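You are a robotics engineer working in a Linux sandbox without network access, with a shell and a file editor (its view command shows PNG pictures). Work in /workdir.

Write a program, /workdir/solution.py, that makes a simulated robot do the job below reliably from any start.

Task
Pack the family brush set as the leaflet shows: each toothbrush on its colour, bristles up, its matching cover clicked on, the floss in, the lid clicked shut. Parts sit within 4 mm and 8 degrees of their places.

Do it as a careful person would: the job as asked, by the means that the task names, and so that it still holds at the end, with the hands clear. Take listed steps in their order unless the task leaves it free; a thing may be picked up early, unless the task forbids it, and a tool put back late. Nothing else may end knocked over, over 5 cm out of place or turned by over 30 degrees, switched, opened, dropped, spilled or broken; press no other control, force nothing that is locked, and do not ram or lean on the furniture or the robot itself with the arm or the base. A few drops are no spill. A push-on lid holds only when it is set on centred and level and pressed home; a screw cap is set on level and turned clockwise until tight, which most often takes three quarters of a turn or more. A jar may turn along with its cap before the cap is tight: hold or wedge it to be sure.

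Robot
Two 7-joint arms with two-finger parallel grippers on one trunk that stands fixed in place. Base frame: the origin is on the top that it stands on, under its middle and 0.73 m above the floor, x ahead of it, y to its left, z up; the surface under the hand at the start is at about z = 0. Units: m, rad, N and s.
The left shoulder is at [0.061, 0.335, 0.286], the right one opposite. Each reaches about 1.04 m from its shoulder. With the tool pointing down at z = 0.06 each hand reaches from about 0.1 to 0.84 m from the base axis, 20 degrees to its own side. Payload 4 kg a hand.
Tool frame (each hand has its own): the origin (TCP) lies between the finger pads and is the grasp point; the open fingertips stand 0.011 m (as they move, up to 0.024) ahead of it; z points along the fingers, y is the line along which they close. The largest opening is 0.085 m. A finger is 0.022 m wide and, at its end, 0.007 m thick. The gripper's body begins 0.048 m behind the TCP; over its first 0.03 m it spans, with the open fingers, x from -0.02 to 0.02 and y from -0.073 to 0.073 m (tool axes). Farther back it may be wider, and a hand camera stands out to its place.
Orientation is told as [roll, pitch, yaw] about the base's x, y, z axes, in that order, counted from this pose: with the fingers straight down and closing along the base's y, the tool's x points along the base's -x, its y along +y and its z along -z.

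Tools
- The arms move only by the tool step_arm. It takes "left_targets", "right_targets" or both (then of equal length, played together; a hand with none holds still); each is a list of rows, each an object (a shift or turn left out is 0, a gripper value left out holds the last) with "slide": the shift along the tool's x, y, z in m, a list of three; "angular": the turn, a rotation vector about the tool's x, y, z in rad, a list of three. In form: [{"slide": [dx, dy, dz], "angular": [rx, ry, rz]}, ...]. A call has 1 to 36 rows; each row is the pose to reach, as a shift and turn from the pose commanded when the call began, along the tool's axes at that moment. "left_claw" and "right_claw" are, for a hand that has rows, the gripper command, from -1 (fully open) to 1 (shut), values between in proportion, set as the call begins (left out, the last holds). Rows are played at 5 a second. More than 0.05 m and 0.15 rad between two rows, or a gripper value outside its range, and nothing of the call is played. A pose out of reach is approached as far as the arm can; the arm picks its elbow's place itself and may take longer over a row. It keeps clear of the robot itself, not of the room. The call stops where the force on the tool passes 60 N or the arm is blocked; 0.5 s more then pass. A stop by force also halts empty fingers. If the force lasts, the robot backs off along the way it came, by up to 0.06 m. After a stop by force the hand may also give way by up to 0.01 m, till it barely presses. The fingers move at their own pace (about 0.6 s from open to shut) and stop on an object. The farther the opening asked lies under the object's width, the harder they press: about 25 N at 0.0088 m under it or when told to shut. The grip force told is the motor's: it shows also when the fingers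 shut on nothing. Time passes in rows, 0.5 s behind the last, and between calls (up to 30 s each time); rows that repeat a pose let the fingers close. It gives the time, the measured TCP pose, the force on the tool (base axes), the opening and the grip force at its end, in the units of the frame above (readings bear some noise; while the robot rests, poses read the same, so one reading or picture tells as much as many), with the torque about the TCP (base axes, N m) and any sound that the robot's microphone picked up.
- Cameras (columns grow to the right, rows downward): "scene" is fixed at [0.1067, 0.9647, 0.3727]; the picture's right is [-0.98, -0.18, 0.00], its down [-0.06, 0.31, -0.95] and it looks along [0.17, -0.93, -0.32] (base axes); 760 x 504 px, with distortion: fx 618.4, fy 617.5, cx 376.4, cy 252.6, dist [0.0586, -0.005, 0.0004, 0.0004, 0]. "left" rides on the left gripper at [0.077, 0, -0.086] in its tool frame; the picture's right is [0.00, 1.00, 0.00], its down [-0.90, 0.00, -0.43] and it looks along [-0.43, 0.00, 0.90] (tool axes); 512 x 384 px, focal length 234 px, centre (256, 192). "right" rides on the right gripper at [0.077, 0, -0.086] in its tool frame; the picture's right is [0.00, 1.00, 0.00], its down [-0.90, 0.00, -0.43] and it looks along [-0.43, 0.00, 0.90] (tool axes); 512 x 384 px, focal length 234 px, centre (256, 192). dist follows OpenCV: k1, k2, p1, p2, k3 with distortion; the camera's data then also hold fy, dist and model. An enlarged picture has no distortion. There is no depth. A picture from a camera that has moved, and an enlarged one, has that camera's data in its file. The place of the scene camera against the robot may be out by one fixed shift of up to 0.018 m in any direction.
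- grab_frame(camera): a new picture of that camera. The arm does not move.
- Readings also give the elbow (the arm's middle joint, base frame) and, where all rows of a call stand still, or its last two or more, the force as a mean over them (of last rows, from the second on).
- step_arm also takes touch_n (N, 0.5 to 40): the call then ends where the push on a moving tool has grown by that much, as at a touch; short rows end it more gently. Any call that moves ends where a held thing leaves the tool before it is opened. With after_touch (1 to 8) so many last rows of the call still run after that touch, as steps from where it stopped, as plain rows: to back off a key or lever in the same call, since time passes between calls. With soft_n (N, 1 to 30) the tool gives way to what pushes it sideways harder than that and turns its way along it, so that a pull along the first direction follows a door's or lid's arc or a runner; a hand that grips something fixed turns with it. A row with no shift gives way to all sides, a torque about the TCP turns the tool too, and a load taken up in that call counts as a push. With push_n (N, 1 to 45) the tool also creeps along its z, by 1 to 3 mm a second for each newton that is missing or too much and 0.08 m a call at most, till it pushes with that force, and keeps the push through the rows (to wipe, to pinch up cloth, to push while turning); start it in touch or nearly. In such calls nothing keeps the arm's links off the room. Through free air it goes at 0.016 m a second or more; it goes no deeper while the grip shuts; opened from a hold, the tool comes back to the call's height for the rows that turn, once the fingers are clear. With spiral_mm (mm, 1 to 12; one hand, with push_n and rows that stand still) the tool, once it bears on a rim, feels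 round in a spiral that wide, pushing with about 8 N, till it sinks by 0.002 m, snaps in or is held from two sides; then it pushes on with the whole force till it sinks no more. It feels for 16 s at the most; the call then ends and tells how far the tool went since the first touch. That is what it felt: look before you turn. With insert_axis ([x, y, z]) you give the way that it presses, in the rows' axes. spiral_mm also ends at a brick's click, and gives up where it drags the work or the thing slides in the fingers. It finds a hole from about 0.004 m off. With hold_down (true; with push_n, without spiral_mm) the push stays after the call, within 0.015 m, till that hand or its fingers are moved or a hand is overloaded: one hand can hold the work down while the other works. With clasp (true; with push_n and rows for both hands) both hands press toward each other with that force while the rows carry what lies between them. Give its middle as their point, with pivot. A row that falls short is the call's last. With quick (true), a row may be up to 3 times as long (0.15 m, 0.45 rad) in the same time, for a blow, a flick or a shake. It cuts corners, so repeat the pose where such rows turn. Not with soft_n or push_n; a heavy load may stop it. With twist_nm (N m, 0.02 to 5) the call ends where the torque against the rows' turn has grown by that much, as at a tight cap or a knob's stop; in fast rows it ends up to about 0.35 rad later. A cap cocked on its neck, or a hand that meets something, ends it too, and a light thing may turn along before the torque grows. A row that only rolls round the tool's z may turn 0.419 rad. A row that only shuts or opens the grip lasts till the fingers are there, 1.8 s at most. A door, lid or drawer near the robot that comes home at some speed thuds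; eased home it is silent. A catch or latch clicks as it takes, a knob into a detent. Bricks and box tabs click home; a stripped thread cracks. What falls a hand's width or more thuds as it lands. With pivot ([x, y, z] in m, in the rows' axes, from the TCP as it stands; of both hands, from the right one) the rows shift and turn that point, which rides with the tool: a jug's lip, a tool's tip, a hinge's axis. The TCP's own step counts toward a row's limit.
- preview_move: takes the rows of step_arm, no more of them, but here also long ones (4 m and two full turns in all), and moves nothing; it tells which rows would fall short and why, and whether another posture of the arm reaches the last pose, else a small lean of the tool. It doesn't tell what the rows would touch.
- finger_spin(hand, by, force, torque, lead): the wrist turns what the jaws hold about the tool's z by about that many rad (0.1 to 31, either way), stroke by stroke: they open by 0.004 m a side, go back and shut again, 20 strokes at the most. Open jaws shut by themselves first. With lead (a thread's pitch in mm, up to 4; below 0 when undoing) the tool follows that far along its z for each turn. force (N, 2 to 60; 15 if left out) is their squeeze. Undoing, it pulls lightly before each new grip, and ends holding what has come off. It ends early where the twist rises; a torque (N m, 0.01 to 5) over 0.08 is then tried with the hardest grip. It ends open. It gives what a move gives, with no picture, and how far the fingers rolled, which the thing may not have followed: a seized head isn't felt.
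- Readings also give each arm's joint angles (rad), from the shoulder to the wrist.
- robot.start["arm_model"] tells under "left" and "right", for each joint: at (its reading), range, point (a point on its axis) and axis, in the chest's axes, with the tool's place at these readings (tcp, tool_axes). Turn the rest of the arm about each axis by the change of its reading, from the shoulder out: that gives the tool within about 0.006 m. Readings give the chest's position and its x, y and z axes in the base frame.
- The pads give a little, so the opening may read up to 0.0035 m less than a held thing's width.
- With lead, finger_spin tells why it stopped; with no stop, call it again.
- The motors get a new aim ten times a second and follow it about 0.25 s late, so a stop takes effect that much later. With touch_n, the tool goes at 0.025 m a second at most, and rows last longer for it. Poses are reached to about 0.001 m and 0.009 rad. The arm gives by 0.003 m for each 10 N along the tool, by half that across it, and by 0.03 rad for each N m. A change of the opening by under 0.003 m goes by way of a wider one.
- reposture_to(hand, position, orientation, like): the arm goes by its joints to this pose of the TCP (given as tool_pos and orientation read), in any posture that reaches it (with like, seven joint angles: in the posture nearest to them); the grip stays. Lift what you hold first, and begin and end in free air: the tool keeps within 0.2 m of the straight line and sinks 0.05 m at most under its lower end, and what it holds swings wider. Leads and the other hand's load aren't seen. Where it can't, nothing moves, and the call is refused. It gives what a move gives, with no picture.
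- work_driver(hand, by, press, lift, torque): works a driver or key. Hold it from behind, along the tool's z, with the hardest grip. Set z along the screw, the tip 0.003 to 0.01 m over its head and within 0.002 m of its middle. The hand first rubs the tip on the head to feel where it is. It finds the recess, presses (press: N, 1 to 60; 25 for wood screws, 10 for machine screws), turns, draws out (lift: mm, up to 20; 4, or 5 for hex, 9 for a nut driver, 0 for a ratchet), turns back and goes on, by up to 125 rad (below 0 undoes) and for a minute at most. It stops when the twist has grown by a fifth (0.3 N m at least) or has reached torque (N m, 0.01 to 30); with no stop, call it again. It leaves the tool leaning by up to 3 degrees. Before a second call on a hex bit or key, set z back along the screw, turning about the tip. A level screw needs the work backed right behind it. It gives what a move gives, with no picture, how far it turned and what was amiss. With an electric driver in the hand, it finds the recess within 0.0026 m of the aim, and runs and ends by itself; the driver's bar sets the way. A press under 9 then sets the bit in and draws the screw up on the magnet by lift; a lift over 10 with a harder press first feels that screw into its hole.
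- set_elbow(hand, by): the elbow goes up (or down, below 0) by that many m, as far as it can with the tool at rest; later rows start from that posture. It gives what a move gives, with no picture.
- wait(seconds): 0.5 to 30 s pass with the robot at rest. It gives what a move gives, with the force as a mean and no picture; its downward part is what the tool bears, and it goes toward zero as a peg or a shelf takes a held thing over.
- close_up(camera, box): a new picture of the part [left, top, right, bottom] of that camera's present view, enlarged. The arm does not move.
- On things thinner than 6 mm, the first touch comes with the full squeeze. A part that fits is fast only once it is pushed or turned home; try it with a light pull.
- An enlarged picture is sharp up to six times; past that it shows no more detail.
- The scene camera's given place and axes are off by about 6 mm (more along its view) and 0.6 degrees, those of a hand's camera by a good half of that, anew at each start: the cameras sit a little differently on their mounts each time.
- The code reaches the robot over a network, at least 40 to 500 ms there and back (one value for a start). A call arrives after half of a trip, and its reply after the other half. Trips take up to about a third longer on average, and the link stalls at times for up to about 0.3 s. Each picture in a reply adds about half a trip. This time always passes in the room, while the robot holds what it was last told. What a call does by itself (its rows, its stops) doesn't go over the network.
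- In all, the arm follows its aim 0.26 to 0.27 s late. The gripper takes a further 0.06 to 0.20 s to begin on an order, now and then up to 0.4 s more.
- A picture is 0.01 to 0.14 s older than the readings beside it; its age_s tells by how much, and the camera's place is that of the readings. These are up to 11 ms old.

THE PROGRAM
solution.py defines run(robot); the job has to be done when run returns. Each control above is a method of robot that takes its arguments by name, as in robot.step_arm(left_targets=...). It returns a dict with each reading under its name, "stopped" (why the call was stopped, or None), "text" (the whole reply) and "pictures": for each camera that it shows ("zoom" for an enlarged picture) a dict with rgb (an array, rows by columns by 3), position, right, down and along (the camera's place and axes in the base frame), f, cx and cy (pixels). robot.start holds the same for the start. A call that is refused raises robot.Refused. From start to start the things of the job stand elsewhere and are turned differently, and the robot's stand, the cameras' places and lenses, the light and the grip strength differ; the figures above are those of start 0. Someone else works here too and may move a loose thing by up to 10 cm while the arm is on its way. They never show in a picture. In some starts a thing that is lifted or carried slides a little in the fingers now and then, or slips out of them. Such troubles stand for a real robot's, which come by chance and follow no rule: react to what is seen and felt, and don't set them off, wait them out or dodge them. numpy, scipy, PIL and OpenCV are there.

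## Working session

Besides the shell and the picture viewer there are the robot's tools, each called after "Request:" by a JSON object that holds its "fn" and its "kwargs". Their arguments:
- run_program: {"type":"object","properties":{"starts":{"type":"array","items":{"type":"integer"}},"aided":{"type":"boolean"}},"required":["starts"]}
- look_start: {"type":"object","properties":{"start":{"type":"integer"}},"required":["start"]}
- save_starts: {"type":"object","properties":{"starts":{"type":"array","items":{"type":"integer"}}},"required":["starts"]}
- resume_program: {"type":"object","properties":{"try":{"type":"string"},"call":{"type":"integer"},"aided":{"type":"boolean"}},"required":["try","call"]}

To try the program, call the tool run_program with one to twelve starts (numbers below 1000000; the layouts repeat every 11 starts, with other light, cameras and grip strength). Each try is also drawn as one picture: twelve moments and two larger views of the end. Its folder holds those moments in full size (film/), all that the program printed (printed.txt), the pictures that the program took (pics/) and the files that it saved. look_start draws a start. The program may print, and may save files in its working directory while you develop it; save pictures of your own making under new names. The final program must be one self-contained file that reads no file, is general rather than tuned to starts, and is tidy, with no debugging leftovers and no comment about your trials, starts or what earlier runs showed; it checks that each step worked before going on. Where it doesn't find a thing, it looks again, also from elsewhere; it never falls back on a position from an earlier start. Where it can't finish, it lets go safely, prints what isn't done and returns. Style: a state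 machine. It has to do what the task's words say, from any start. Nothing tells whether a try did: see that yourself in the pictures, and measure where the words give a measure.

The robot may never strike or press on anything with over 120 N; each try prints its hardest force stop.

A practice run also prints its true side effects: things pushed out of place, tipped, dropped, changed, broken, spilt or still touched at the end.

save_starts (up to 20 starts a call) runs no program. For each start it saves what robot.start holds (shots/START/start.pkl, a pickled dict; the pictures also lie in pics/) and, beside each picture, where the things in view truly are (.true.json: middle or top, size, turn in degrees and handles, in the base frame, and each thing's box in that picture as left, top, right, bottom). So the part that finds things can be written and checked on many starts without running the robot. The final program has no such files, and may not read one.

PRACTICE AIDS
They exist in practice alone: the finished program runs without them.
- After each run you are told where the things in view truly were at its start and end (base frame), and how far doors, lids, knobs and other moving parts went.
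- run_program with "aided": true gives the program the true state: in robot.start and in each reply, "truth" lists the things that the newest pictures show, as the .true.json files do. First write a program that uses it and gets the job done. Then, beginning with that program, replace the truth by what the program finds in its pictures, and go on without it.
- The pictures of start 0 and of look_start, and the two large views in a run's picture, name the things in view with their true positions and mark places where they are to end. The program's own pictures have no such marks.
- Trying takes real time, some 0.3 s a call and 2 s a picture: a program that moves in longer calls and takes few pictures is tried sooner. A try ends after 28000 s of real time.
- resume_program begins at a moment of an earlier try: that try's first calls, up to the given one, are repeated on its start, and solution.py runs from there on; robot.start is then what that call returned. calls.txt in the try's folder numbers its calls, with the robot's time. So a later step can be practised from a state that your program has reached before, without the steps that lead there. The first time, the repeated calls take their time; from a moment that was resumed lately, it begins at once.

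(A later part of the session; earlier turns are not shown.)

```bash
cd /workdir; cat src/35_parts.py src/38_cell.py
```

```text
# ------------------------------------------------------------------------------------------ parts and their grips

TIP_AND_PALM = ((0, 0, 0.023), (0, 0, -0.05))


@dataclass(frozen=True, eq=False)
class Grip:
    """The tool's pose in a part's frame, the part's width between the pads, and how much the grip is disliked."""
    tool: np.ndarray
    width: float
    cost: float

    def leaves_room_for(self, other):
        """Whether two hands with these grips lie far enough apart along the part, at the fingertips and at the palm."""
        tips, palms = apply(self.tool, TIP_AND_PALM)[:, 0] - apply(other.tool, TIP_AND_PALM)[:, 0]
        return abs(tips) > 0.032 and np.sign(tips) * palms > 0.06


def packing_grips(sides, places, depths, pitches):
    """Grips from above; a side is the tool's yaw, the width and a cost. Earlier places and depths are preferred."""
    return [Grip(tool_pose((place * MM, 0, (11 * abs(np.sin(pitch)) - depth) * MM), yaw, pitch)
                 @ shift(z=-fingertip(width * MM)), width * MM, cost + 0.2 * first + 0.3 * second + 2 * abs(pitch))
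            for yaw, width, cost in sides for first, place in enumerate(places) for second, depth in enumerate(depths)
            for pitch in {sign * pitch for pitch in pitches for sign in (-1, 1)}]


def turning_grips(sides, box):
    """Grips from all round, with which a part can be turned over or taken from a tight spot."""
    grips = []
    for (yaw, width, _), pitch in itertools.product(sides, np.radians(np.arange(-180, 180, 15))):
        tool = tool_pose((0, 0, 0), yaw, pitch)
        pad = apply(inverse(tool), box * (1 - 0.3 * np.abs(tool[:3, 2])))[:, 2].min() / MM
        for (depth, cost), aside in itertools.product(((4, 0.5), (1.5, 0.7), (-1, 1.2), (-3.5, 2.0)), (0, 6, -6)):
            if depth - pad > 2.5:
                grips.append(Grip(tool @ shift(aside * MM, 0, depth * MM - fingertip(width * MM)), width * MM,
                                  cost + 0.15 * abs(aside)))
    return grips


def rolling_grips():
    """Grips on a brush that lies on either side or on its bristles."""
    return [replace(grip, tool=shift(z=-1.5 * MM) @ turn(quarters * np.pi / 2 * X) @ grip.tool)
            for quarters, width in ((1, 8), (2, 12), (3, 8))
            for grip in packing_grips(across(width), (50, -15, 38, 62, -25), (4, 2, 0), (0, 0.3, 0.6))]


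def across(width, cost=0.0):
    return [(0.0, width, 0.0), (np.pi, width, cost)]


def lengthwise(length, cost=0.0):
    return [(np.pi / 2, length, cost), (-np.pi / 2, length, cost)]


@dataclass(frozen=True, eq=False)
class Kind:
    """What parts of one kind have in common."""
    solids: list
    patch: np.ndarray   # the box in which it shows its tint
    height: float       # of that box, while the part lies about
    leans: list         # how it may lie, apart from half turns
    grips: list          # with which it is packed
    entry: float        # how far above its seat it may first touch something
    top: tuple          # where along it, and how high above its middle, fingertips can press on it
    force: float        # with which it is seated
    turning: tuple = ()  # grips with which it is turned over by setting it down
    rolling: tuple = ()  # grips with which it is turned over by passing it to the other hand
    clicks: bool = False
    symmetric: bool = False

    def points(self):
        box = self.solids[0]
        return lattice(*zip(box.min(0), box.max(0)), 0.008)

    @property
    def variations(self):
        """Moves that change its silhouette little: half turns first, then quarter rolls and, if it is long, shifts."""
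        middle = self.patch.mean(0)
        turns = [shift(*middle) @ turn(np.pi * axis) @ shift(*-middle) for axis in (X, Y, Z, X / 2, -X / 2)]
        shifts = (-0.02, -0.01, 0.01, 0.02) if np.ptp(self.patch[:, 0]) > 0.1 else ()
        return turns + [each @ shift(x) for each in (np.eye(4), *turns[:3]) for x in shifts]

    @property
    def presses(self):
        return packing_grips(across(0), self.top[:1], (-self.top[1],), (0, 0.1, 0.2, 0.3))


COVER_BOX, FLOSS_BOX, LID_HANDLE = (corners(*(around(0, side) for side in size))
                                    for size in ((36, 19, 13.5), (48, 28, 18), (70, 16, 14)))
COVER_ON_BRUSH = shift(HEAD_MIDDLE * MM, 0, 1.6 * MM)
ROLLS = [roll * X for roll in np.radians((0, 35, -35, 90))]
TUMBLES = ROLLS + [pitch * Y for pitch in np.radians((30, -30, 90))]

BRUSH = Kind([corners((-90, 91), around(0, 12.6), around(0, 11))], corners((-63, 91), around(0, 9), (-4, 2)), 0.024, ROLLS,
             packing_grips(across(12, 0.6), (5, 16, -5, 27, 38), (8, 6, 4, 2.5), (0, 0.15, 0.3, 0.45, 0.6, 0.75)),
             entry=0.013, top=(14, 2.3), force=6, rolling=rolling_grips())
COVERED_BRUSH = replace(BRUSH, solids=[*BRUSH.solids, apply(COVER_ON_BRUSH, COVER_BOX)],
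                        patch=corners((-95, 91), around(0, 11), (-4, 2)), top=(HEAD_MIDDLE, 8.35))
COVER = Kind([COVER_BOX], COVER_BOX, 0.017, TUMBLES,
             packing_grips(across(19), (0, 4, -4), (-1.5, -2.5), (0, 0.1, 0.2, 0.3)),
             entry=0.011, top=(0, 6.75), force=20, turning=turning_grips(across(19) + lengthwise(36), COVER_BOX),
             clicks=True, symmetric=True)
FLOSS = Kind([FLOSS_BOX], FLOSS_BOX * 0.93, 0.019, TUMBLES,
             packing_grips(across(28) + lengthwise(48, 0.3), (0,), (2, -0.5), (0, 0.15, 0.3)),
             entry=0.008, top=(0, 9), force=6, turning=turning_grips(across(28) + lengthwise(48), FLOSS_BOX))
LID = Kind([corners(around(0, 209), around(0, 175), (-36, -7)), LID_HANDLE], LID_HANDLE * 0.93, 0.046, ROLLS[:1],
           packing_grips(across(16), (0,), (5,), (0, 0.1, 0.2, 0.3)),
           entry=0.02, top=(0, 6.85), force=20, clicks=True, symmetric=True)


@dataclass(eq=False)
class Part:
    name: str
    kind: Kind
    tint: str
    shape: list
    seat: np.ndarray            # in the case's frame
    brush: "Part" = None        # the brush that a cover belongs on
    pose: np.ndarray = None     # where it was last seen, if it is believed to be there still
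    hint: np.ndarray = None     # where to look for it first otherwise
    missing: bool = False
    pressed: bool = False       # with the fingertips, since it was last put down
    clicked: bool = False
    packed: bool = False
    attempts: int = 0

    @property
    def outline(self):
        return np.concatenate([piece.points for piece in self.shape])

    def lose(self, hint):
        self.pose, self.hint, self.packed = None, hint, False

    def put_on(self, cover):
        """From now on, this brush and its cover are one part."""
        self.name, self.kind = f"covered {self.name}", COVERED_BRUSH
        self.shape = handle_shape(self.tint) + [piece.at(COVER_ON_BRUSH) for piece in cover.shape]

    def ways_round(self, pose):
        return [pose, pose @ HALF_TURN] if self.kind.symmetric else [pose]

    def locate(self, pictures, spot, reach, guesses):
        """Fits its shape, from the guesses and from the poses near the spot that suit its silhouette best."""
        kind = self.kind
        suited = sorted((match for lean in kind.leans
                         for match in matches(pictures, self.tint, kind.patch, lean, spot, reach, (-0.01, 0.0, 0.01))[:1]),
                        key=lambda match: -match[0])
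        if not (guesses := [*guesses, *(pose for _, pose in suited[:4])]):
            return None
        if kind is LID:
            return best_fit(pictures, self.shape, guesses, NEARLY_LEVEL)
        return best_fit(pictures, self.shape, guesses, FREE, kind.variations)


def packing_list(colours):
    """The parts in the leaflet's order."""
    def seat(x, y, z, yaw=np.pi / 2):
        return shift(x * MM, y * MM, z * MM) @ turn(yaw * Z)

    brushes = [Part(f"{colour} brush", BRUSH, colour, brush_shape(colour), seat(lane, -0.6, 25.5))
               for lane, colour in zip(LANES, colours)]
    covers = [Part(f"{brush.tint} cover", COVER, brush.tint, cover_shape(brush.tint), brush.seat @ COVER_ON_BRUSH, brush)
              for brush in brushes]
    return [*brushes, *covers, Part("floss", FLOSS, "white", floss_shape(), seat(-61.7, 0, 22.5, -np.pi / 2)),
            Part("lid", LID, "maroon", lid_shape(), seat(0, 0, 48.8))]


# ---------------------------------------------------------------------------------- the work cell: going and looking

SAFE_HEIGHT = 0.32
POSTS = ((96, 150), (56, 600))      # widths and heights; higher up, the arms keep clear of the robot by themselves
OPEN_MIDDLE = np.array([0.36, 0.0, 0.0])
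GOOD_FIT, FAIR_FIT = 0.7, 0.55     # a fair fit will do where it agrees with what was expected
SEAT_DISTANCE, SEAT_ANGLE = 0.0032, np.radians(6)
SWEEPS = ([(0.33, y, np.pi) for y in (0.45, 0.15, -0.15, -0.45)],
          [(0.24, y, np.copysign(2.2, y)) for y in (-0.5, -0.2, 0.0, 0.25, 0.55)])
PART_VIEWS = ((0.045, 0.0), (-0.035, 0.065), (-0.035, -0.065))
CASE_VIEWS = ((-0.1, 0.0), (-0.04, 0.08), (-0.04, -0.08))


class Cell:
    """What is known of the table, and the two arms, of which one is out at a time."""

    def __init__(self, robot):
        self.link = Link(robot)
        self.arms = [Arm(self.link, "left"), Arm(self.link, "right")]
        self.arm = None
        self.case_shape, self.parts, self.leaflet = [], [], None

    def relief(self, without=None):
        solids = [oval(around(0, width), around(0, width), height) + (*foot[:2], 0) for width, height in POSTS
                  for foot in (np.zeros(3), *(arm.shoulder for arm in self.arms))]
        if self.leaflet is None:
            return Relief(solids, np.float32(LEAFLET_HEIGHT))
        fixed = FIXTURES + [piece.points for piece in self.case_shape]
        solids += [apply(self.arm.case, points) for points in fixed]
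        solids += [apply(part.pose, points) for part in self.parts if part.pose is not None and part is not without
                   for points in part.kind.solids]
        return Relief(solids, self.leaflet)

    def scenery(self, without=None):
        pieces = [] if without is self else [piece.at(self.arm.case) for piece in CASE_FLOOR + self.case_shape]
        return pieces + [piece.at(part.pose) for part in self.parts if part.pose is not None and part is not without
                         for piece in part.shape]

    def parking_pose(self, arm):
        spot = (0.24, np.copysign(0.69, arm.shoulder[1]), SAFE_HEIGHT)
        return tool_pose(spot, np.pi + arm.bearing(tool_pose(spot, 0)))

    def unwind(self, arm):
        """Parks the arm by way of its joints, which also gives it back its usual posture."""
        with contextlib.suppress(Setback):
            arm.move(raised(arm.pose, max(SAFE_HEIGHT - arm.pose[2, 3], 0)))
        goal = self.parking_pose(arm)
        self.link.call("reposture_to", hand=arm.name, position=goal[:3, 3].tolist(),
                       orientation=[0.0, 0.0, float(heading(goal @ DOWN))], like=list(map(float, arm.posture(goal))))

    def park(self, arm):
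        try:
            self.travel(arm, self.parking_pose(arm), WIDE_OPEN)
        except Setback:
            self.unwind(arm)

    def use(self, arm):
        for other in self.arms:
            if other is not arm and self.arm in (other, None):
                self.park(other)
        self.arm = arm

    def routes(self, arm, goal, height):
        """Stations on the way to the goal at this height: straight there, or over the open middle of the table."""
        here = arm.pose
        start, end = (raised(pose, max(height - pose[2, 3], 0)) for pose in (here, goal))
        hub = (0.3, (here[1, 3] + goal[1, 3]) / 2, height)
        return [start, end, goal], [start, placed(here, hub), placed(goal, hub), end, goal]

    def can_reach(self, arm, first, *further):
        """Makes this arm the one that is out, and tells whether its own preview finds a way through the poses."""
        self.use(arm)
        return any(arm.reaches(arm.way([*route, *further])) for route in self.routes(arm, first, 0.16))

    def travel(self, arm, goal, opening=None, load=None):
        """Goes to the goal by the lowest free way; the load is the held part's points in the tool's frame."""
        if arm.askew:
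            self.link.call("set_elbow", hand=arm.name, by=0.2)
        if arm.askew and load is None:
            self.unwind(arm)
        relief, here = self.relief(), arm.pose
        widest = max(arm.opening, opening or 0)
        lowest = max(min(here[2, 3], goal[2, 3]), 0.085 if load is None else 0)
        for height in np.arange(lowest, 0.4, 0.015):
            for route in self.routes(arm, goal, height):
                rows = arm.way(route, 0.04 if load is None else 0.025)
                between = [row for row in rows if not any(np.allclose(row[:2], pose[:2]) for pose in (here, goal))]
                if all(relief.passes(row, widest, load) for row in between) and arm.reaches(rows):
                    return arm.follow(rows, opening)
        raise Setback(f"the {arm.name} arm has no free way")

    def sweep(self, number):
        """Wide pictures of the whole table."""
        pictures = []
        for x, y, yaw in SWEEPS[number % len(SWEEPS)]:
            self.use(self.arms[y <= 0])
            self.travel(self.arm, tool_pose((x, y, SAFE_HEIGHT), yaw, 0.15), WIDE_OPEN)
            pictures.append(self.arm.picture())
        return pictures

    def viewpoints(self, target, height, offsets, arms, yaws):
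        """The arm and the poses, all turned alike, that put a camera above the target by these offsets."""
        relief = self.relief()
        for aside in (0.0, 0.05, 0.1):
            above, options = target + aside * unit(OPEN_MIDDLE - target * (1, 1, 0)), []
            for arm, yaw, pitch in itertools.product(arms, yaws, (0.17, 0.0, 0.35)):
                ahead = height * np.tan(pitch - 0.17)
                tools = [tool_pose(above + apply(turn(yaw * Z), (x + ahead, y, height)), yaw, pitch)
                         @ shift(*-CAMERA_ON_TOOL[:3, 3]) for x, y in offsets]
                cost = (max(map(arm.strain, tools)) + 0.2 * abs(arm.twist(tools[0]) - arm.twist(arm.pose))
                        + 2 * abs(pitch - 0.17) + 1.5 * (arm is not self.arm)
                        + 10 * max((target - above) @ tools[0][:3, 0], 0))
                if np.isfinite(cost):
                    options.append((cost, arm, tools))
            for _, arm, tools in sorted(options, key=lambda option: option[0]):
                if all(relief.passes(raised(tool, -0.01), WIDE_OPEN) for tool in tools) and self.can_reach(arm, *tools):
                    return arm, sorted(tools, key=lambda tool: gap(arm.pose, tool)[0])
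        return None, []

    def views(self, target, height, offsets, subject=None, without=None, arms=None, yaws=None):
        """Takes a picture from each viewpoint in turn."""
        yaws = np.radians(np.arange(0, 360, 20)) if yaws is None else yaws
        arm, tools = self.viewpoints(target, height, offsets, arms or self.arms, yaws)
        for tool in tools:
            self.travel(arm, tool, WIDE_OPEN)
            yield arm.picture(self.scenery(without), subject)

    def calibrate(self, arm):
        """Finds how the arm's camera sits on its mount, and the case as that camera sees it."""
        patches = corners((-50, 85), (-105, 62), (FLOOR,))
        middle, subject = apply(arm.case, patches.mean(0)), apply(arm.case, patches)
        facing = np.pi + arm.bearing(tool_pose(middle, 0))
        pictures = []
        for swivel, height, offsets in ((-1.9, 0.25, [(0, 0.11), (0, -0.11)]), (0, 0.19, [(0, 0)]),
                                        (1.9, 0.22, [(0, 0.1), (0, -0.1)])):
            yaws = facing + swivel + np.array([-0.3, 0, 0.3])
            pictures += self.views(middle, height, offsets, subject, self, [arm], yaws)
        for pitch in (-0.25, 0.6):
            tool = tool_pose(middle, facing + 1.2, pitch) @ inverse(CAMERA_ON_TOOL @ shift(0, 0.06, 0.24))
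            if np.isfinite(arm.strain(tool)) and self.relief().passes(tool, WIDE_OPEN) and arm.reaches(arm.way([tool])):
                self.travel(arm, tool)
                pictures.append(arm.picture(self.scenery(self), subject))
        if len(pictures) < 3:
            raise Setback(f"the {arm.name} camera has too few views of the case")
        mount, case, share = calibrate(pictures, self.case_shape, arm.case)
        if share < 0.8:
            raise Setback(f"the {arm.name} camera's pictures of the case do not agree")
        arm.mount, arm.case = mount, case
        arm.gains = white_balance(pictures, case)

    def candidates(self, part, pictures):
        """Spots at which wide pictures may show the part, the likeliest first; the leaflet's print counts for little."""
        kind, relief, board, found = part.kind, self.relief(), BOARD[:, :2], []
        leaflet = cv2.dilate(self.leaflet, np.ones((31, 31), np.uint8))
        for picture in pictures:
            picture.allow_for(self.scenery(part))
            foot = np.r_[picture.camera[:2, 3], kind.height]
            for score, pose in matches([picture], part.tint, kind.patch, kind.leans[0], foot, 0.4):
                spot, on_board = pose[:3, 3], apply(inverse(self.arm.case), pose[:3, 3])[:2]
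                astray = np.linalg.norm(on_board - np.clip(on_board, board.min(0), board.max(0)))
                doubt = astray + 0.5 * np.linalg.norm(spot - foot) + 0.25 * (leaflet[relief.cells(spot)] > 0.01)
                if astray < 0.19 and relief.clearance(spot[None]) > -0.04:
                    found.append((doubt - score, spot))
        return [spot for _, spot in sorted(found, key=lambda pair: pair[0])]

    def examine(self, part, spot, guesses=()):
        """The part's pose from three close views of the spot, or None if it is not there."""
        spot, length = np.r_[spot[:2], part.kind.height], np.ptp(part.kind.patch[:, 0])
        reach = 0.6 * length + 0.025
        subject = spot + oval(around(0, 2 * reach / MM), around(0, 2 * reach / MM), 0)
        pictures = list(self.views(spot, 0.15 + 0.6 * length, PART_VIEWS, subject, part))
        if not pictures or not (found := part.locate(pictures, spot, reach, guesses)):
            return None
        expected = any(is_near(found.pose, guess, SEAT_DISTANCE, SEAT_ANGLE) for guess in guesses)
        return found.pose if found.share > (FAIR_FIT if expected else GOOD_FIT) else None

    def seat(self, part, arm):
        """Where the part belongs; for a cover, that goes by where its brush lies."""
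        if part.brush and part.brush.pose is not None:
            height = (arm.case @ part.brush.seat)[2, 3]
            return levelled(placed(part.brush.pose, (*part.brush.pose[:2, 3], height))) @ COVER_ON_BRUSH
        return arm.case @ part.seat

    def offset(self, part):
        """The part's pose in the frame of its seat."""
        return min((inverse(seat) @ part.pose for seat in part.ways_round(self.seat(part, self.arm))),
                   key=lambda offset: abs(heading(offset)))

    def note(self, part, pose):
        """Notes where the part has been seen, and whether that counts as packed."""
        part.pose = pose
        part.packed = is_near(np.eye(4), self.offset(part), SEAT_DISTANCE, SEAT_ANGLE) and part.clicked == part.kind.clicks

    def needs_only_a_push(self, part):
        offset = self.offset(part)
        over_seat = np.linalg.norm(offset[:2, 3]) < SEAT_DISTANCE and abs(heading(offset)) < SEAT_ANGLE
        return part.clicked or over_seat and tilt(offset) < 0.8 and not part.pressed

    @property
    def lid(self):
        return self.parts[-1]

    @property
    def is_covered(self):
        """Whether the lid is known to lie on the case, wholly or in part."""
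        return self.lid.pose is not None and (
            np.abs(apply(inverse(self.arm.case) @ self.lid.pose, LID.points)[:, :2]) < (0.08, 0.097)).all(1).any()

    def join_covers(self):
        for cover in [part for part in self.parts if part.brush and part.clicked]:
            cover.brush.put_on(cover)
            self.parts.remove(cover)
```

```bash
cd /workdir; cat src/39_plan.py src/40_job.py
```

```text
# ---------------------------------------------------------------------------------------------------- planning

HOVER, RELEASE = 0.04, 0.004
MOST_LEAN = np.radians(70)
SLANTS = np.radians((0, 15, -15, 28, -28))
MEETING_POINT = (0.38, 0.0, 0.26)


@dataclass
class Plan:
    """Which arm takes a part with which grip and opening, in which pose it takes it, and in which it lets it go."""
    cost: float
    arm: Arm
    grip: Grip
    opening: float
    source: np.ndarray = None
    target: np.ndarray = None
    seats: bool = False
    onward: "Plan" = None   # of the other hand, if that takes the part over at the target


def cheapest_first(plans):
    return sorted((plan for plan in plans if plan and np.isfinite(plan.cost)), key=lambda plan: plan.cost)


class Planner:
    """Finds ways to bring a part to its seat: directly, by way of the other hand, or by setting it down in between."""

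    def __init__(self, cell, part):
        self.cell, self.part, self.relief = cell, part, cell.relief(part)

    def plans(self, may_seat, set_aside):
        """Ways to move the part as it lies; then, for one that lies aslant, as it will lie once the pads have shut."""
        poses = [self.part.pose, squared(self.part.pose)]
        poses = poses if gap(*poses)[1] > 0.15 else poses[:1]
        ways = [self.direct, self.hand_overs] if may_seat else []
        ways.insert(0 if set_aside else len(ways), self.indirect)
        return (plan for pose in poses for way in ways for plan in way(pose))

    def indirect(self, pose):
        upright = self.rests([np.zeros(3)])
        yield from self.detours(pose, upright, self.direct)
        if self.part.kind.turning:
            on_edge = self.rests([np.pi / 2 * X, -np.pi / 2 * X])
            yield from self.detours(pose, on_edge, lambda rest: self.detours(rest, upright, self.direct))

    def hand_overs(self, pose):
        """Plans that pass the part to the other hand in the air, so that this one has it the right way up."""
        kind, cell = self.part.kind, self.cell
        for give in self.grasps(pose, kind.rolling):
            taker, = (arm for arm in cell.arms if arm is not give.arm)
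            takes = cheapest_first(self.ending(Plan(grip.cost, taker, grip, grip.width + 0.02), cell.seat(self.part, taker),
                                               seats=True) for grip in kind.grips if give.grip.leaves_room_for(grip))
            yield from cheapest_first(plan for take in takes[:6] for plan in self.meetings(give, take))[:2]

    @staticmethod
    def meetings(give, take):
        """The ways to hold the part out so that each hand comes from its own side."""
        between = unit(give.grip.tool[:3, 2] - take.grip.tool[:3, 2])
        for angle in np.radians(np.arange(0, 360, 15)):
            pose = shift(*MEETING_POINT) @ turn(angle * Y) @ turn(swing(between, -np.sign(give.arm.shoulder[1]) * Y))
            tools = [(plan.arm, pose @ plan.grip.tool) for plan in (give, take)]
            cost = sum(arm.strain(tool) + 0.5 * abs(arm.twist(tool)) + 3 * tool[2, 2] for arm, tool in tools)
            yield replace(give, cost=give.cost + take.cost + cost, target=pose, onward=take)

    def presses(self):
        """Plans that bring the shut fingertips down on the part in its seat."""
        for grasp in self.grasps(self.part.pose, self.part.kind.presses):
            yield replace(grasp, opening=0.0, target=self.part.pose)

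    def grasps(self, pose, grips):
        plans = []
        for grip in grips:
            tool = pose @ grip.tool
            lean, way_in = np.arccos(np.clip(-tool[2, 2], -1, 1)), [tool @ shift(z=-back) for back in (0, HOVER / 2, HOVER)]
            for spare, cost in ((0.016, 0.0), (0.01, 0.3), (0.005, 1.0)) if lean < MOST_LEAN else ():
                if all(self.relief.fits(step, grip.width, grip.width + spare) for step in way_in):
                    plans += [Plan(grip.cost + cost + lean ** 2 + max(map(arm.strain, way_in[::2]))
                                   + 0.3 * (arm is not self.cell.arm), arm, grip, grip.width + spare, pose)
                              for arm in self.cell.arms]
                    break
        return cheapest_first(plans)

    def ending(self, grasp, target, cost=0.0, seats=False):
        """The grasp as a plan that ends with the part in the target pose, if the hand has room there."""
        tool = target @ grasp.grip.tool
        lean = np.arccos(np.clip(-tool[2, 2], -1, 1))
        for drop in (0.0,) if seats else (0.0, 0.003):
            if lean < MOST_LEAN and self.relief.fits(raised(tool, drop), grasp.grip.width, grasp.grip.width + RELEASE / 2):
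                cost += grasp.cost + lean ** 2 + 200 * drop + grasp.arm.strain(tool)
                return replace(grasp, cost=cost, target=raised(target, drop), seats=seats)
        return None

    def direct(self, pose):
        yield from cheapest_first(self.ending(grasp, seat, seats=True) for grasp in self.grasps(pose, self.part.kind.grips)
                                  for seat in self.part.ways_round(self.cell.seat(self.part, grasp.arm)))

    def resting(self, pose):
        """The pose, moved up or down until the part stands on the board."""
        board = self.cell.arm.case[2, 3] + BOARD_TOP * MM
        return raised(pose, board - apply(pose, self.part.kind.solids[0])[:, 2].min())

    def rests(self, attitudes):
        """Poses on free spots of the board, those nearest to the open middle of the table first."""
        kind, case, rests = self.part.kind, self.cell.arm.case, []
        box = kind.solids[0]
        footprint = lattice(*zip(box.min(0) - 0.015, box.max(0) + 0.015), 0.007)
        spots = apply(case, lattice((-0.065, 0.135), (-0.36, 0.36), (0, 0), 0.04))
        for spot in sorted(spots, key=lambda spot: np.linalg.norm((spot - OPEN_MIDDLE) * (2, 1, 0))):
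            for yaw, attitude in itertools.product(np.radians(np.arange(0, 360, 30)), attitudes):
                pose = self.resting(shift(*spot) @ turn(yaw * Z) @ turn(attitude))
                heights = self.relief.height[self.relief.cells(apply(pose, footprint))]
                if np.abs(heights - case[2, 3] - BOARD_TOP * MM).max() < MM:
                    rests.append(pose)
            if len(rests) >= 72 * len(attitudes):
                break
        return rests

    def set_downs(self, grasps, rest):
        """Plans that leave the part at rest there; one that can be turned over may be let go aslant and settles."""
        for grasp, slant in itertools.product(grasps, SLANTS if self.part.kind.turning else (0.0,)):
            target = self.resting(rest @ turn(slant * grasp.grip.tool[:3, 1])) if slant else rest
            yield self.ending(grasp, target, 4 * slant ** 2 + 0.5 * abs(slant))

    def detours(self, pose, rests, onward):
        """Plans that set the part down in one of the poses of rest from which there is a way onward."""
        grasps, options = self.grasps(pose, [*self.part.kind.grips, *self.part.kind.turning]), []
        for rest in rests:
            upward = [grasp for grasp in grasps if (rest @ grasp.grip.tool)[2, 2] < -np.cos(MOST_LEAN + SLANTS.max())]
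            options += [(plan, rest) for plan in cheapest_first(self.set_downs(upward[:30], rest))[:1]]
        options.sort(key=lambda option: option[0].cost)
        for first in range(0, len(options), 8):
            rated = [(plan, next(onward(rest), None)) for plan, rest in options[first:first + 8]]
            yield from cheapest_first(replace(plan, cost=plan.cost + then.cost) for plan, then in rated if then)


# ------------------------------------------------------------------------------------------------------ the job

MOST_SURVEYS, MOST_ATTEMPTS, MOST_SETBACKS, MOST_PREVIEWS = 6, 8, 40, 60
WIDTH_TOLERANCE = 0.0025
TOUCH, LID_ON_RIM_FORCE = 4.0, 28.0


class State(enum.Enum):
    SURVEY = "find the case and the leaflet"
    CALIBRATE = "calibrate the hands' cameras on the case"
    CHOOSE = "choose what to do next"
    SEARCH = "find a part and measure how it lies"
    PICK = "take it"
    SET_ASIDE = "set it down, to take it anew"
    HAND_OVER = "pass it to the other hand"
    SEAT = "put it in its place and press it home"
    PRESS = "press it home where it lies"
    VERIFY = "check the case and all that is in it"
    RECOVER = "let go and get clear after a setback"
    FINISH = "park the arms and report"
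    DONE = "done"


class Job:
    """The state machine: each state is a method that checks its own result and returns the next state."""

    def __init__(self, robot):
        self.cell = Cell(robot)
        self.overview, self.sweeps, self.surveys, self.setbacks = [], itertools.count(), 0, 0
        self.part = self.plan = self.source = None
        self.held = None        # the part's pose in the tool's frame, while it is in the hand
        self.calibrated, self.verified = set(), True

    def run(self):
        state = State.SURVEY
        while state is not State.DONE:
            try:
                state = getattr(self, state.name.lower())()
            except Setback as setback:
                print(f"Could not {state.value}{f' ({self.part.name})' if self.part else ''}: {setback}")
                self.setbacks += 1
                state = State.RECOVER if self.setbacks < MOST_SETBACKS else State.FINISH

    def survey(self):
        cell = self.cell
        self.surveys += 1
        if self.surveys > MOST_SURVEYS:
            return State.FINISH
        self.overview = cell.sweep(next(self.sweeps))
        score, case, colours = max(map(find_case, self.overview), key=lambda found: found[0])
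        if score < 0.35:
            raise Setback("the case is not in sight")
        for arm in cell.arms:
            arm.case = case
        if all(part.pose is None for part in cell.parts):
            cell.case_shape, cell.parts = case_shape(colours), packing_list(colours)
        cell.leaflet, self.calibrated = find_leaflet(self.overview, case), set()
        return State.CALIBRATE

    def calibrate(self):
        cell = self.cell
        for arm in sorted(cell.arms, key=lambda arm: arm is not cell.arm):
            cell.calibrate(arm)
            self.calibrated.add(arm)
        cell.leaflet = find_leaflet(self.overview, cell.arm.case)
        return State.CHOOSE

    def choose(self):
        """Every part is located before any is moved, so that the hands can keep clear of them all."""
        cell = self.cell
        if len(self.calibrated) < len(cell.arms):
            return State.SURVEY
        lid_first = cell.is_covered or self.part is cell.lid and cell.lid.pose is None
        if not self.verified and not lid_first:
            return State.VERIFY
        unpacked = [part for part in ([cell.lid] if lid_first else cell.parts) if not part.packed]
        if not unpacked or unpacked[0].attempts >= MOST_ATTEMPTS:
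            return State.FINISH
        unseen = [part for part in unpacked if part.pose is None and (part is unpacked[0] or not part.missing)]
        self.part = self.part if self.part in unseen else (unseen + unpacked)[0]
        if unseen:
            return State.SEARCH
        return State.PRESS if cell.needs_only_a_push(self.part) else State.PICK

    def wide_looks(self, part):
        """Ever wider looks for the part: the pictures at hand, a view from over where it was, new sweeps of the table."""
        if part.hint is None:
            yield self.overview
        else:
            yield list(self.cell.views(part.hint[:3, 3] * (1, 1, 0), 0.3, PART_VIEWS[1:]))
        for _ in SWEEPS:
            self.overview = self.cell.sweep(next(self.sweeps))
            yield self.overview

    def search(self):
        cell, part, tried = self.cell, self.part, []
        pose = None if part.hint is None else cell.examine(part, part.hint[:3, 3], [part.hint])
        looks = self.wide_looks(part)
        while pose is None and (pictures := next(looks, None)) is not None:
            untried = (spot for spot in cell.candidates(part, pictures)
                       if all(np.linalg.norm(spot - other) > 0.02 for other in tried))
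            for spot in itertools.islice(untried, 4):
                tried.append(spot)
                if (pose := cell.examine(part, spot)) is not None:
                    break
        part.missing = pose is None
        if part.missing:
            part.attempts += 3
            raise Setback("it is nowhere to be seen")
        cell.note(part, pose)
        return State.CHOOSE

    def make_plan(self, plans):
        """The first of the plans that the arm's own preview agrees with."""
        refused = []
        for plan in plans:
            start, end = (pose @ plan.grip.tool for pose in (plan.source, plan.target))
            if any(arm is plan.arm and all(is_near(*pair, 0.03, 0.05) for pair in zip(poses, (start, end)))
                   for arm, poses in refused):
                continue
            stations = [start @ shift(z=-HOVER), start, raised(start, 0.03), raised(end, 0.03), end]
            if not self.cell.can_reach(plan.arm, *stations[:3]):
                refused.append((plan.arm, [start]))
            elif not self.cell.can_reach(plan.arm, *stations):
                refused.append((plan.arm, [start, end]))
            else:
                return plan
            if len(refused) >= MOST_PREVIEWS:
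                break
        self.part.lose(self.part.pose)
        raise Setback("no grip reaches it")

    def pick(self):
        cell, part = self.cell, self.part
        part.attempts += 1
        # A lid that has not clicked is better set aside, so that what lies under it can be checked.
        plans = Planner(cell, part).plans(part is next(other for other in cell.parts if not other.packed), not self.verified)
        plan = self.plan = self.make_plan(plans)
        arm, pose = plan.arm, part.pose
        cell.travel(arm, plan.source @ plan.grip.tool @ shift(z=-HOVER), plan.opening)
        part.lose(pose)
        picture = arm.picture(cell.scenery(), apply(pose, part.outline * 1.3))
        seen = fit([picture], part.shape, pose, SLIDING, axes=shift(*pose[:3, 3]))
        if seen.share < 0.6 or gap(seen.pose, pose)[0] > 0.005:
            raise Setback("it is no longer where it was")
        self.source, part.pressed = seen.pose @ inverse(pose) @ plan.source, False
        self.held = self.close_on(plan, self.source)
        arm.move(raised(arm.pose, 0.016), stride=0.005)
        return State.SEAT if plan.seats else State.HAND_OVER if plan.onward else State.SET_ASIDE

    @staticmethod
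    def close_on(plan, pose):
        """Grips the part at the pose; returns its pose in the tool's frame."""
        arm, tool = plan.arm, pose @ plan.grip.tool
        for back in (0.028, 0.02):
            arm.move(tool @ shift(z=-back))
        if arm.feel(tool, 2 * TOUCH, 0.003):
            raise Setback("the fingers met something")
        arm.set_fingers(0.0)
        if abs(arm.opening - plan.grip.width) > WIDTH_TOLERANCE:
            raise Setback(f"the fingers closed to {arm.opening / MM:.1f} mm")
        error = inverse(arm.pose) @ tool
        return placed(turn(rotation_vector(error) * Y), error[:3, 3] * (1, 0, 1)) @ inverse(plan.grip.tool)

    def hand_over(self):
        give, take = self.plan, self.plan.onward
        self.carry(give.target)
        pose, leaving = give.arm.pose @ self.held, take
        try:
            take.arm.move(*(pose @ take.grip.tool @ shift(z=-back) for back in (0.12, HOVER)), opening=take.opening,
                          stride=0.04)
            self.held = self.close_on(take, pose)
            self.plan, self.source, self.cell.arm, leaving = take, None, take.arm, give
        finally:
            leaving.arm.set_fingers(leaving.grip.width + 0.02)
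            leaving.arm.move(leaving.arm.pose @ shift(z=-0.08))
            self.cell.park(leaving.arm)
        return State.SEAT

    def carry(self, pose):
        """Brings the held part to the pose, and checks that it is still in the hand."""
        arm = self.plan.arm
        self.cell.travel(arm, pose @ inverse(self.held), load=apply(self.held, self.part.kind.points))
        if abs(arm.opening - self.plan.grip.width) > WIDTH_TOLERANCE:
            raise Setback("it has slipped")

    def let_go(self):
        """Opens the fingers a little and draws them back."""
        arm = self.cell.arm
        if self.held is not None:
            self.part.lose(arm.pose @ self.held)
            self.held = None
        arm.set_fingers(min(arm.opening + RELEASE, WIDE_OPEN))
        if arm.pose[2, 3] < 0.12:
            arm.move(arm.pose @ shift(z=-0.025), stride=0.006)

    def set_aside(self):
        arm, target = self.plan.arm, self.plan.target
        if target is self.source:
            self.source = None
        self.carry(raised(target, 0.02))
        if arm.feel(target @ inverse(self.held), TOUCH, 0.002):
            arm.ease()
        self.let_go()
        return State.CHOOSE

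    def look_in_hand(self):
        """Measures how the part sits in the fingers: as it was gripped, or sunk and pivoted under its weight."""
        arm, part = self.plan.arm, self.part
        picture = arm.picture(self.cell.scenery(), apply(arm.pose @ self.held, part.outline * 1.3))
        pads, expected = picture.tool @ shift(z=self.held[2, 3]), picture.tool @ self.held
        seen = fit([picture], part.shape, expected, HELD, NARROW_SEARCH, pads)
        plumb = pads @ turn(np.arctan2(-pads[2, 0], max(-pads[2, 2], 0.5)) * Y)
        slid = max((fit([picture], part.shape, plumb @ turn(pitch * Y) @ inverse(plumb) @ expected, SLID, axes=plumb)
                    for pitch in (0, -0.15, 0.15)), key=lambda each: each.merit)
        if slid.share > seen.share + 0.06 or gap(seen.pose, expected)[0] > 0.0015:
            seen = slid
        if seen.share < 0.6:
            raise Setback("it cannot be made out in the hand")
        self.held = inverse(picture.tool) @ seen.pose

    def look_at_brush(self):
        """Measures where the brush lies that the held cover goes on."""
        arm, brush = self.plan.arm, self.part.brush
        pose = self.cell.seat(self.part, arm) @ inverse(COVER_ON_BRUSH)
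        in_hand = [piece.at(arm.pose @ self.held) for piece in self.part.shape]
        picture = arm.picture(self.cell.scenery(brush) + in_hand, apply(pose, corners((-100, -20), (-20, 20), (0,))))
        seen = fit([picture], brush.shape, pose, SLIDING * (1, 1, 1, 1, 1, 0.01), NARROW_SEARCH)
        if seen.share < 0.6:
            self.verified = False
            raise Setback("its brush is not where it was")
        brush.pose = seen.pose

    def seat(self):
        cell, part, arm, kind = self.cell, self.part, self.plan.arm, self.part.kind
        back = -0.025 * (self.plan.target @ self.plan.grip.tool)[:3, 0] * (1, 1, 0) * (kind is COVER)
        self.carry(shift(*back + 0.03 * Z) @ self.plan.target)
        if kind is COVER:
            self.look_at_brush()
        self.look_in_hand()
        seat = min(part.ways_round(cell.seat(part, arm)), key=lambda pose: gap(pose, self.plan.target)[1])
        goal = seat @ inverse(self.held)
        if not cell.relief().fits(goal, self.plan.grip.width - 0.002, spare=0):
            raise Setback("it has slid too far in the fingers")
        arm.move(raised(goal, 0.028), raised(goal, kind.entry + 0.008), stride=0.01)
        for height in (0.005, 0.002):
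            arm.move(raised(goal, kind.entry + height))
        self.source = None
        self.push_home(goal)
        if part.clicked and part.brush:
            # The brush lies loosely in its lane and now goes with the cover, so both can be centred.
            arm.steer((arm.case @ part.seat)[:3, 3] - arm.pose[:3, :3] @ self.held[:3, 3])
            part.brush.pose = arm.case @ part.brush.seat
        self.let_go()
        return State.CHOOSE

    def push_home(self, tool):
        """Lowers the tool to about this pose, presses with the force that the part needs, and listens for its click."""
        arm, part, link = self.plan.arm, self.part, self.cell.link
        clicks, self.verified = link.clicks, False
        try:
            arm.feel(raised(tool, 0.0005), TOUCH, 0.0015)
            arm.press(part.kind.force, tool[2, 3] - 0.004, clicks)
            arm.ease()
            if part.kind is LID and link.clicks == clicks:
                arm.feel_round(LID_ON_RIM_FORCE)
                arm.ease()
        finally:
            part.clicked |= part.kind.clicks and link.clicks > clicks

    def press(self):
        cell, part = self.cell, self.part
        part.attempts += 1
        part.pose, part.pressed = cell.seat(part, cell.arm), True
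        plan = self.plan = self.make_plan(Planner(cell, part).presses())
        tool = cell.seat(part, plan.arm) @ plan.grip.tool
        cell.travel(plan.arm, raised(tool, HOVER), plan.opening)
        for height in (0.02, 0.014):
            plan.arm.move(raised(tool, height))
        part.lose(part.pose)
        self.push_home(tool)
        plan.arm.move(raised(tool, 0.025))
        return State.CHOOSE

    def verify(self):
        """Checks the case and the parts in it from three sides; any part in doubt is then looked at closely."""
        cell, case, newest = self.cell, self.cell.arm.case, self.part
        if just_placed := newest.pose is None and gap(newest.hint, cell.seat(newest, cell.arm))[0] < 0.01:
            newest.pose = newest.hint
        cell.join_covers()
        subject = apply(case, corners((-92, 92), (-106, 106), (FLOOR, 35)))
        pictures = list(cell.views(subject.mean(0), 0.24, CASE_VIEWS, subject))
        seen = fit(pictures, cell.case_shape, cell.arm.case, SLIDING)
        if seen.share < 0.6 or gap(seen.pose, cell.arm.case)[0] > 0.0015:
            self.calibrated.discard(cell.arm)
            raise Setback("the case is not where it was")
        for part in cell.parts[::-1]:
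            if part.packed or part is newest and just_placed:
                for picture in pictures:
                    picture.allow_for(cell.scenery(part))
                seen = best_fit(pictures, part.shape, [part.pose])
                cell.note(part, seen.pose)
                if seen.share < GOOD_FIT or not (part.packed or part.brush):
                    part.lose(seen.pose)
        self.verified = True
        return State.CHOOSE

    def recover(self):
        """A part that is still in the hand goes back to where it came from, or else is lowered where it is."""
        arm = self.cell.arm
        if self.held is not None:
            self.verified = self.verified and not self.plan.seats
            if arm.opening > 0.004 and self.source is not None:
                self.plan, self.held = replace(self.plan, target=self.source), inverse(self.plan.grip.tool)
                return State.SET_ASIDE
            if arm.opening > 0.004:
                with contextlib.suppress(Setback):
                    arm.feel(raised(arm.pose, 0.02 - arm.pose[2, 3]), TOUCH, 0.002)
                    arm.ease()
        if arm is not None:
            with contextlib.suppress(Setback):
                self.let_go()
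        return State.CHOOSE

    def finish(self):
        if self.held is not None:
            self.source = None
            self.recover()
        for arm in sorted(self.cell.arms, key=lambda arm: arm is not self.cell.arm):
            try:
                self.cell.park(arm)
            except Setback as setback:
                print(f"Could not park the {arm.name} arm: {setback}")
        missing = [part.name for part in self.cell.parts if not part.packed] if self.cell.parts else ["the whole set"]
        print(f"Not packed: {', '.join(missing)}." if missing else "The set is packed and the lid has clicked shut.")
        return State.DONE


def run(robot):
    Job(robot).run()
```

```bash
cd /workdir; cat > /tmp/mm.py <<'E'
import sys,glob,cv2,numpy as np
d=sys.argv[1]; names=sys.argv[2:]
ims=[cv2.resize(cv2.imread(f'{d}/pics/{n}'),(640,480)) for n in names]
while len(ims)%2: ims.append(np.zeros_like(ims[0]))
cv2.imwrite('/tmp/m.png',np.vstack([np.hstack(ims[i:i+2]) for i in range(0,len(ims),2)]))
E
ls runs/027_start24/pics | grep png | tail -22; python3 /tmp/mm.py runs/027_start24 $(ls runs/027_start24/pics | grep png | tail -8)
```

```text
502_zoom.png
505_zoom.png
508_zoom.png
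512_zoom.png
515_zoom.png
518_zoom.png
530_zoom.png
539_zoom.png
540_zoom.png
563_zoom.png
567_zoom.png
570_zoom.png
576_zoom.png
584_zoom.png
599_zoom.png
602_zoom.png
605_zoom.png
612_zoom.png
621_zoom.png
640_zoom.png
644_zoom.png
647_zoom.png
```

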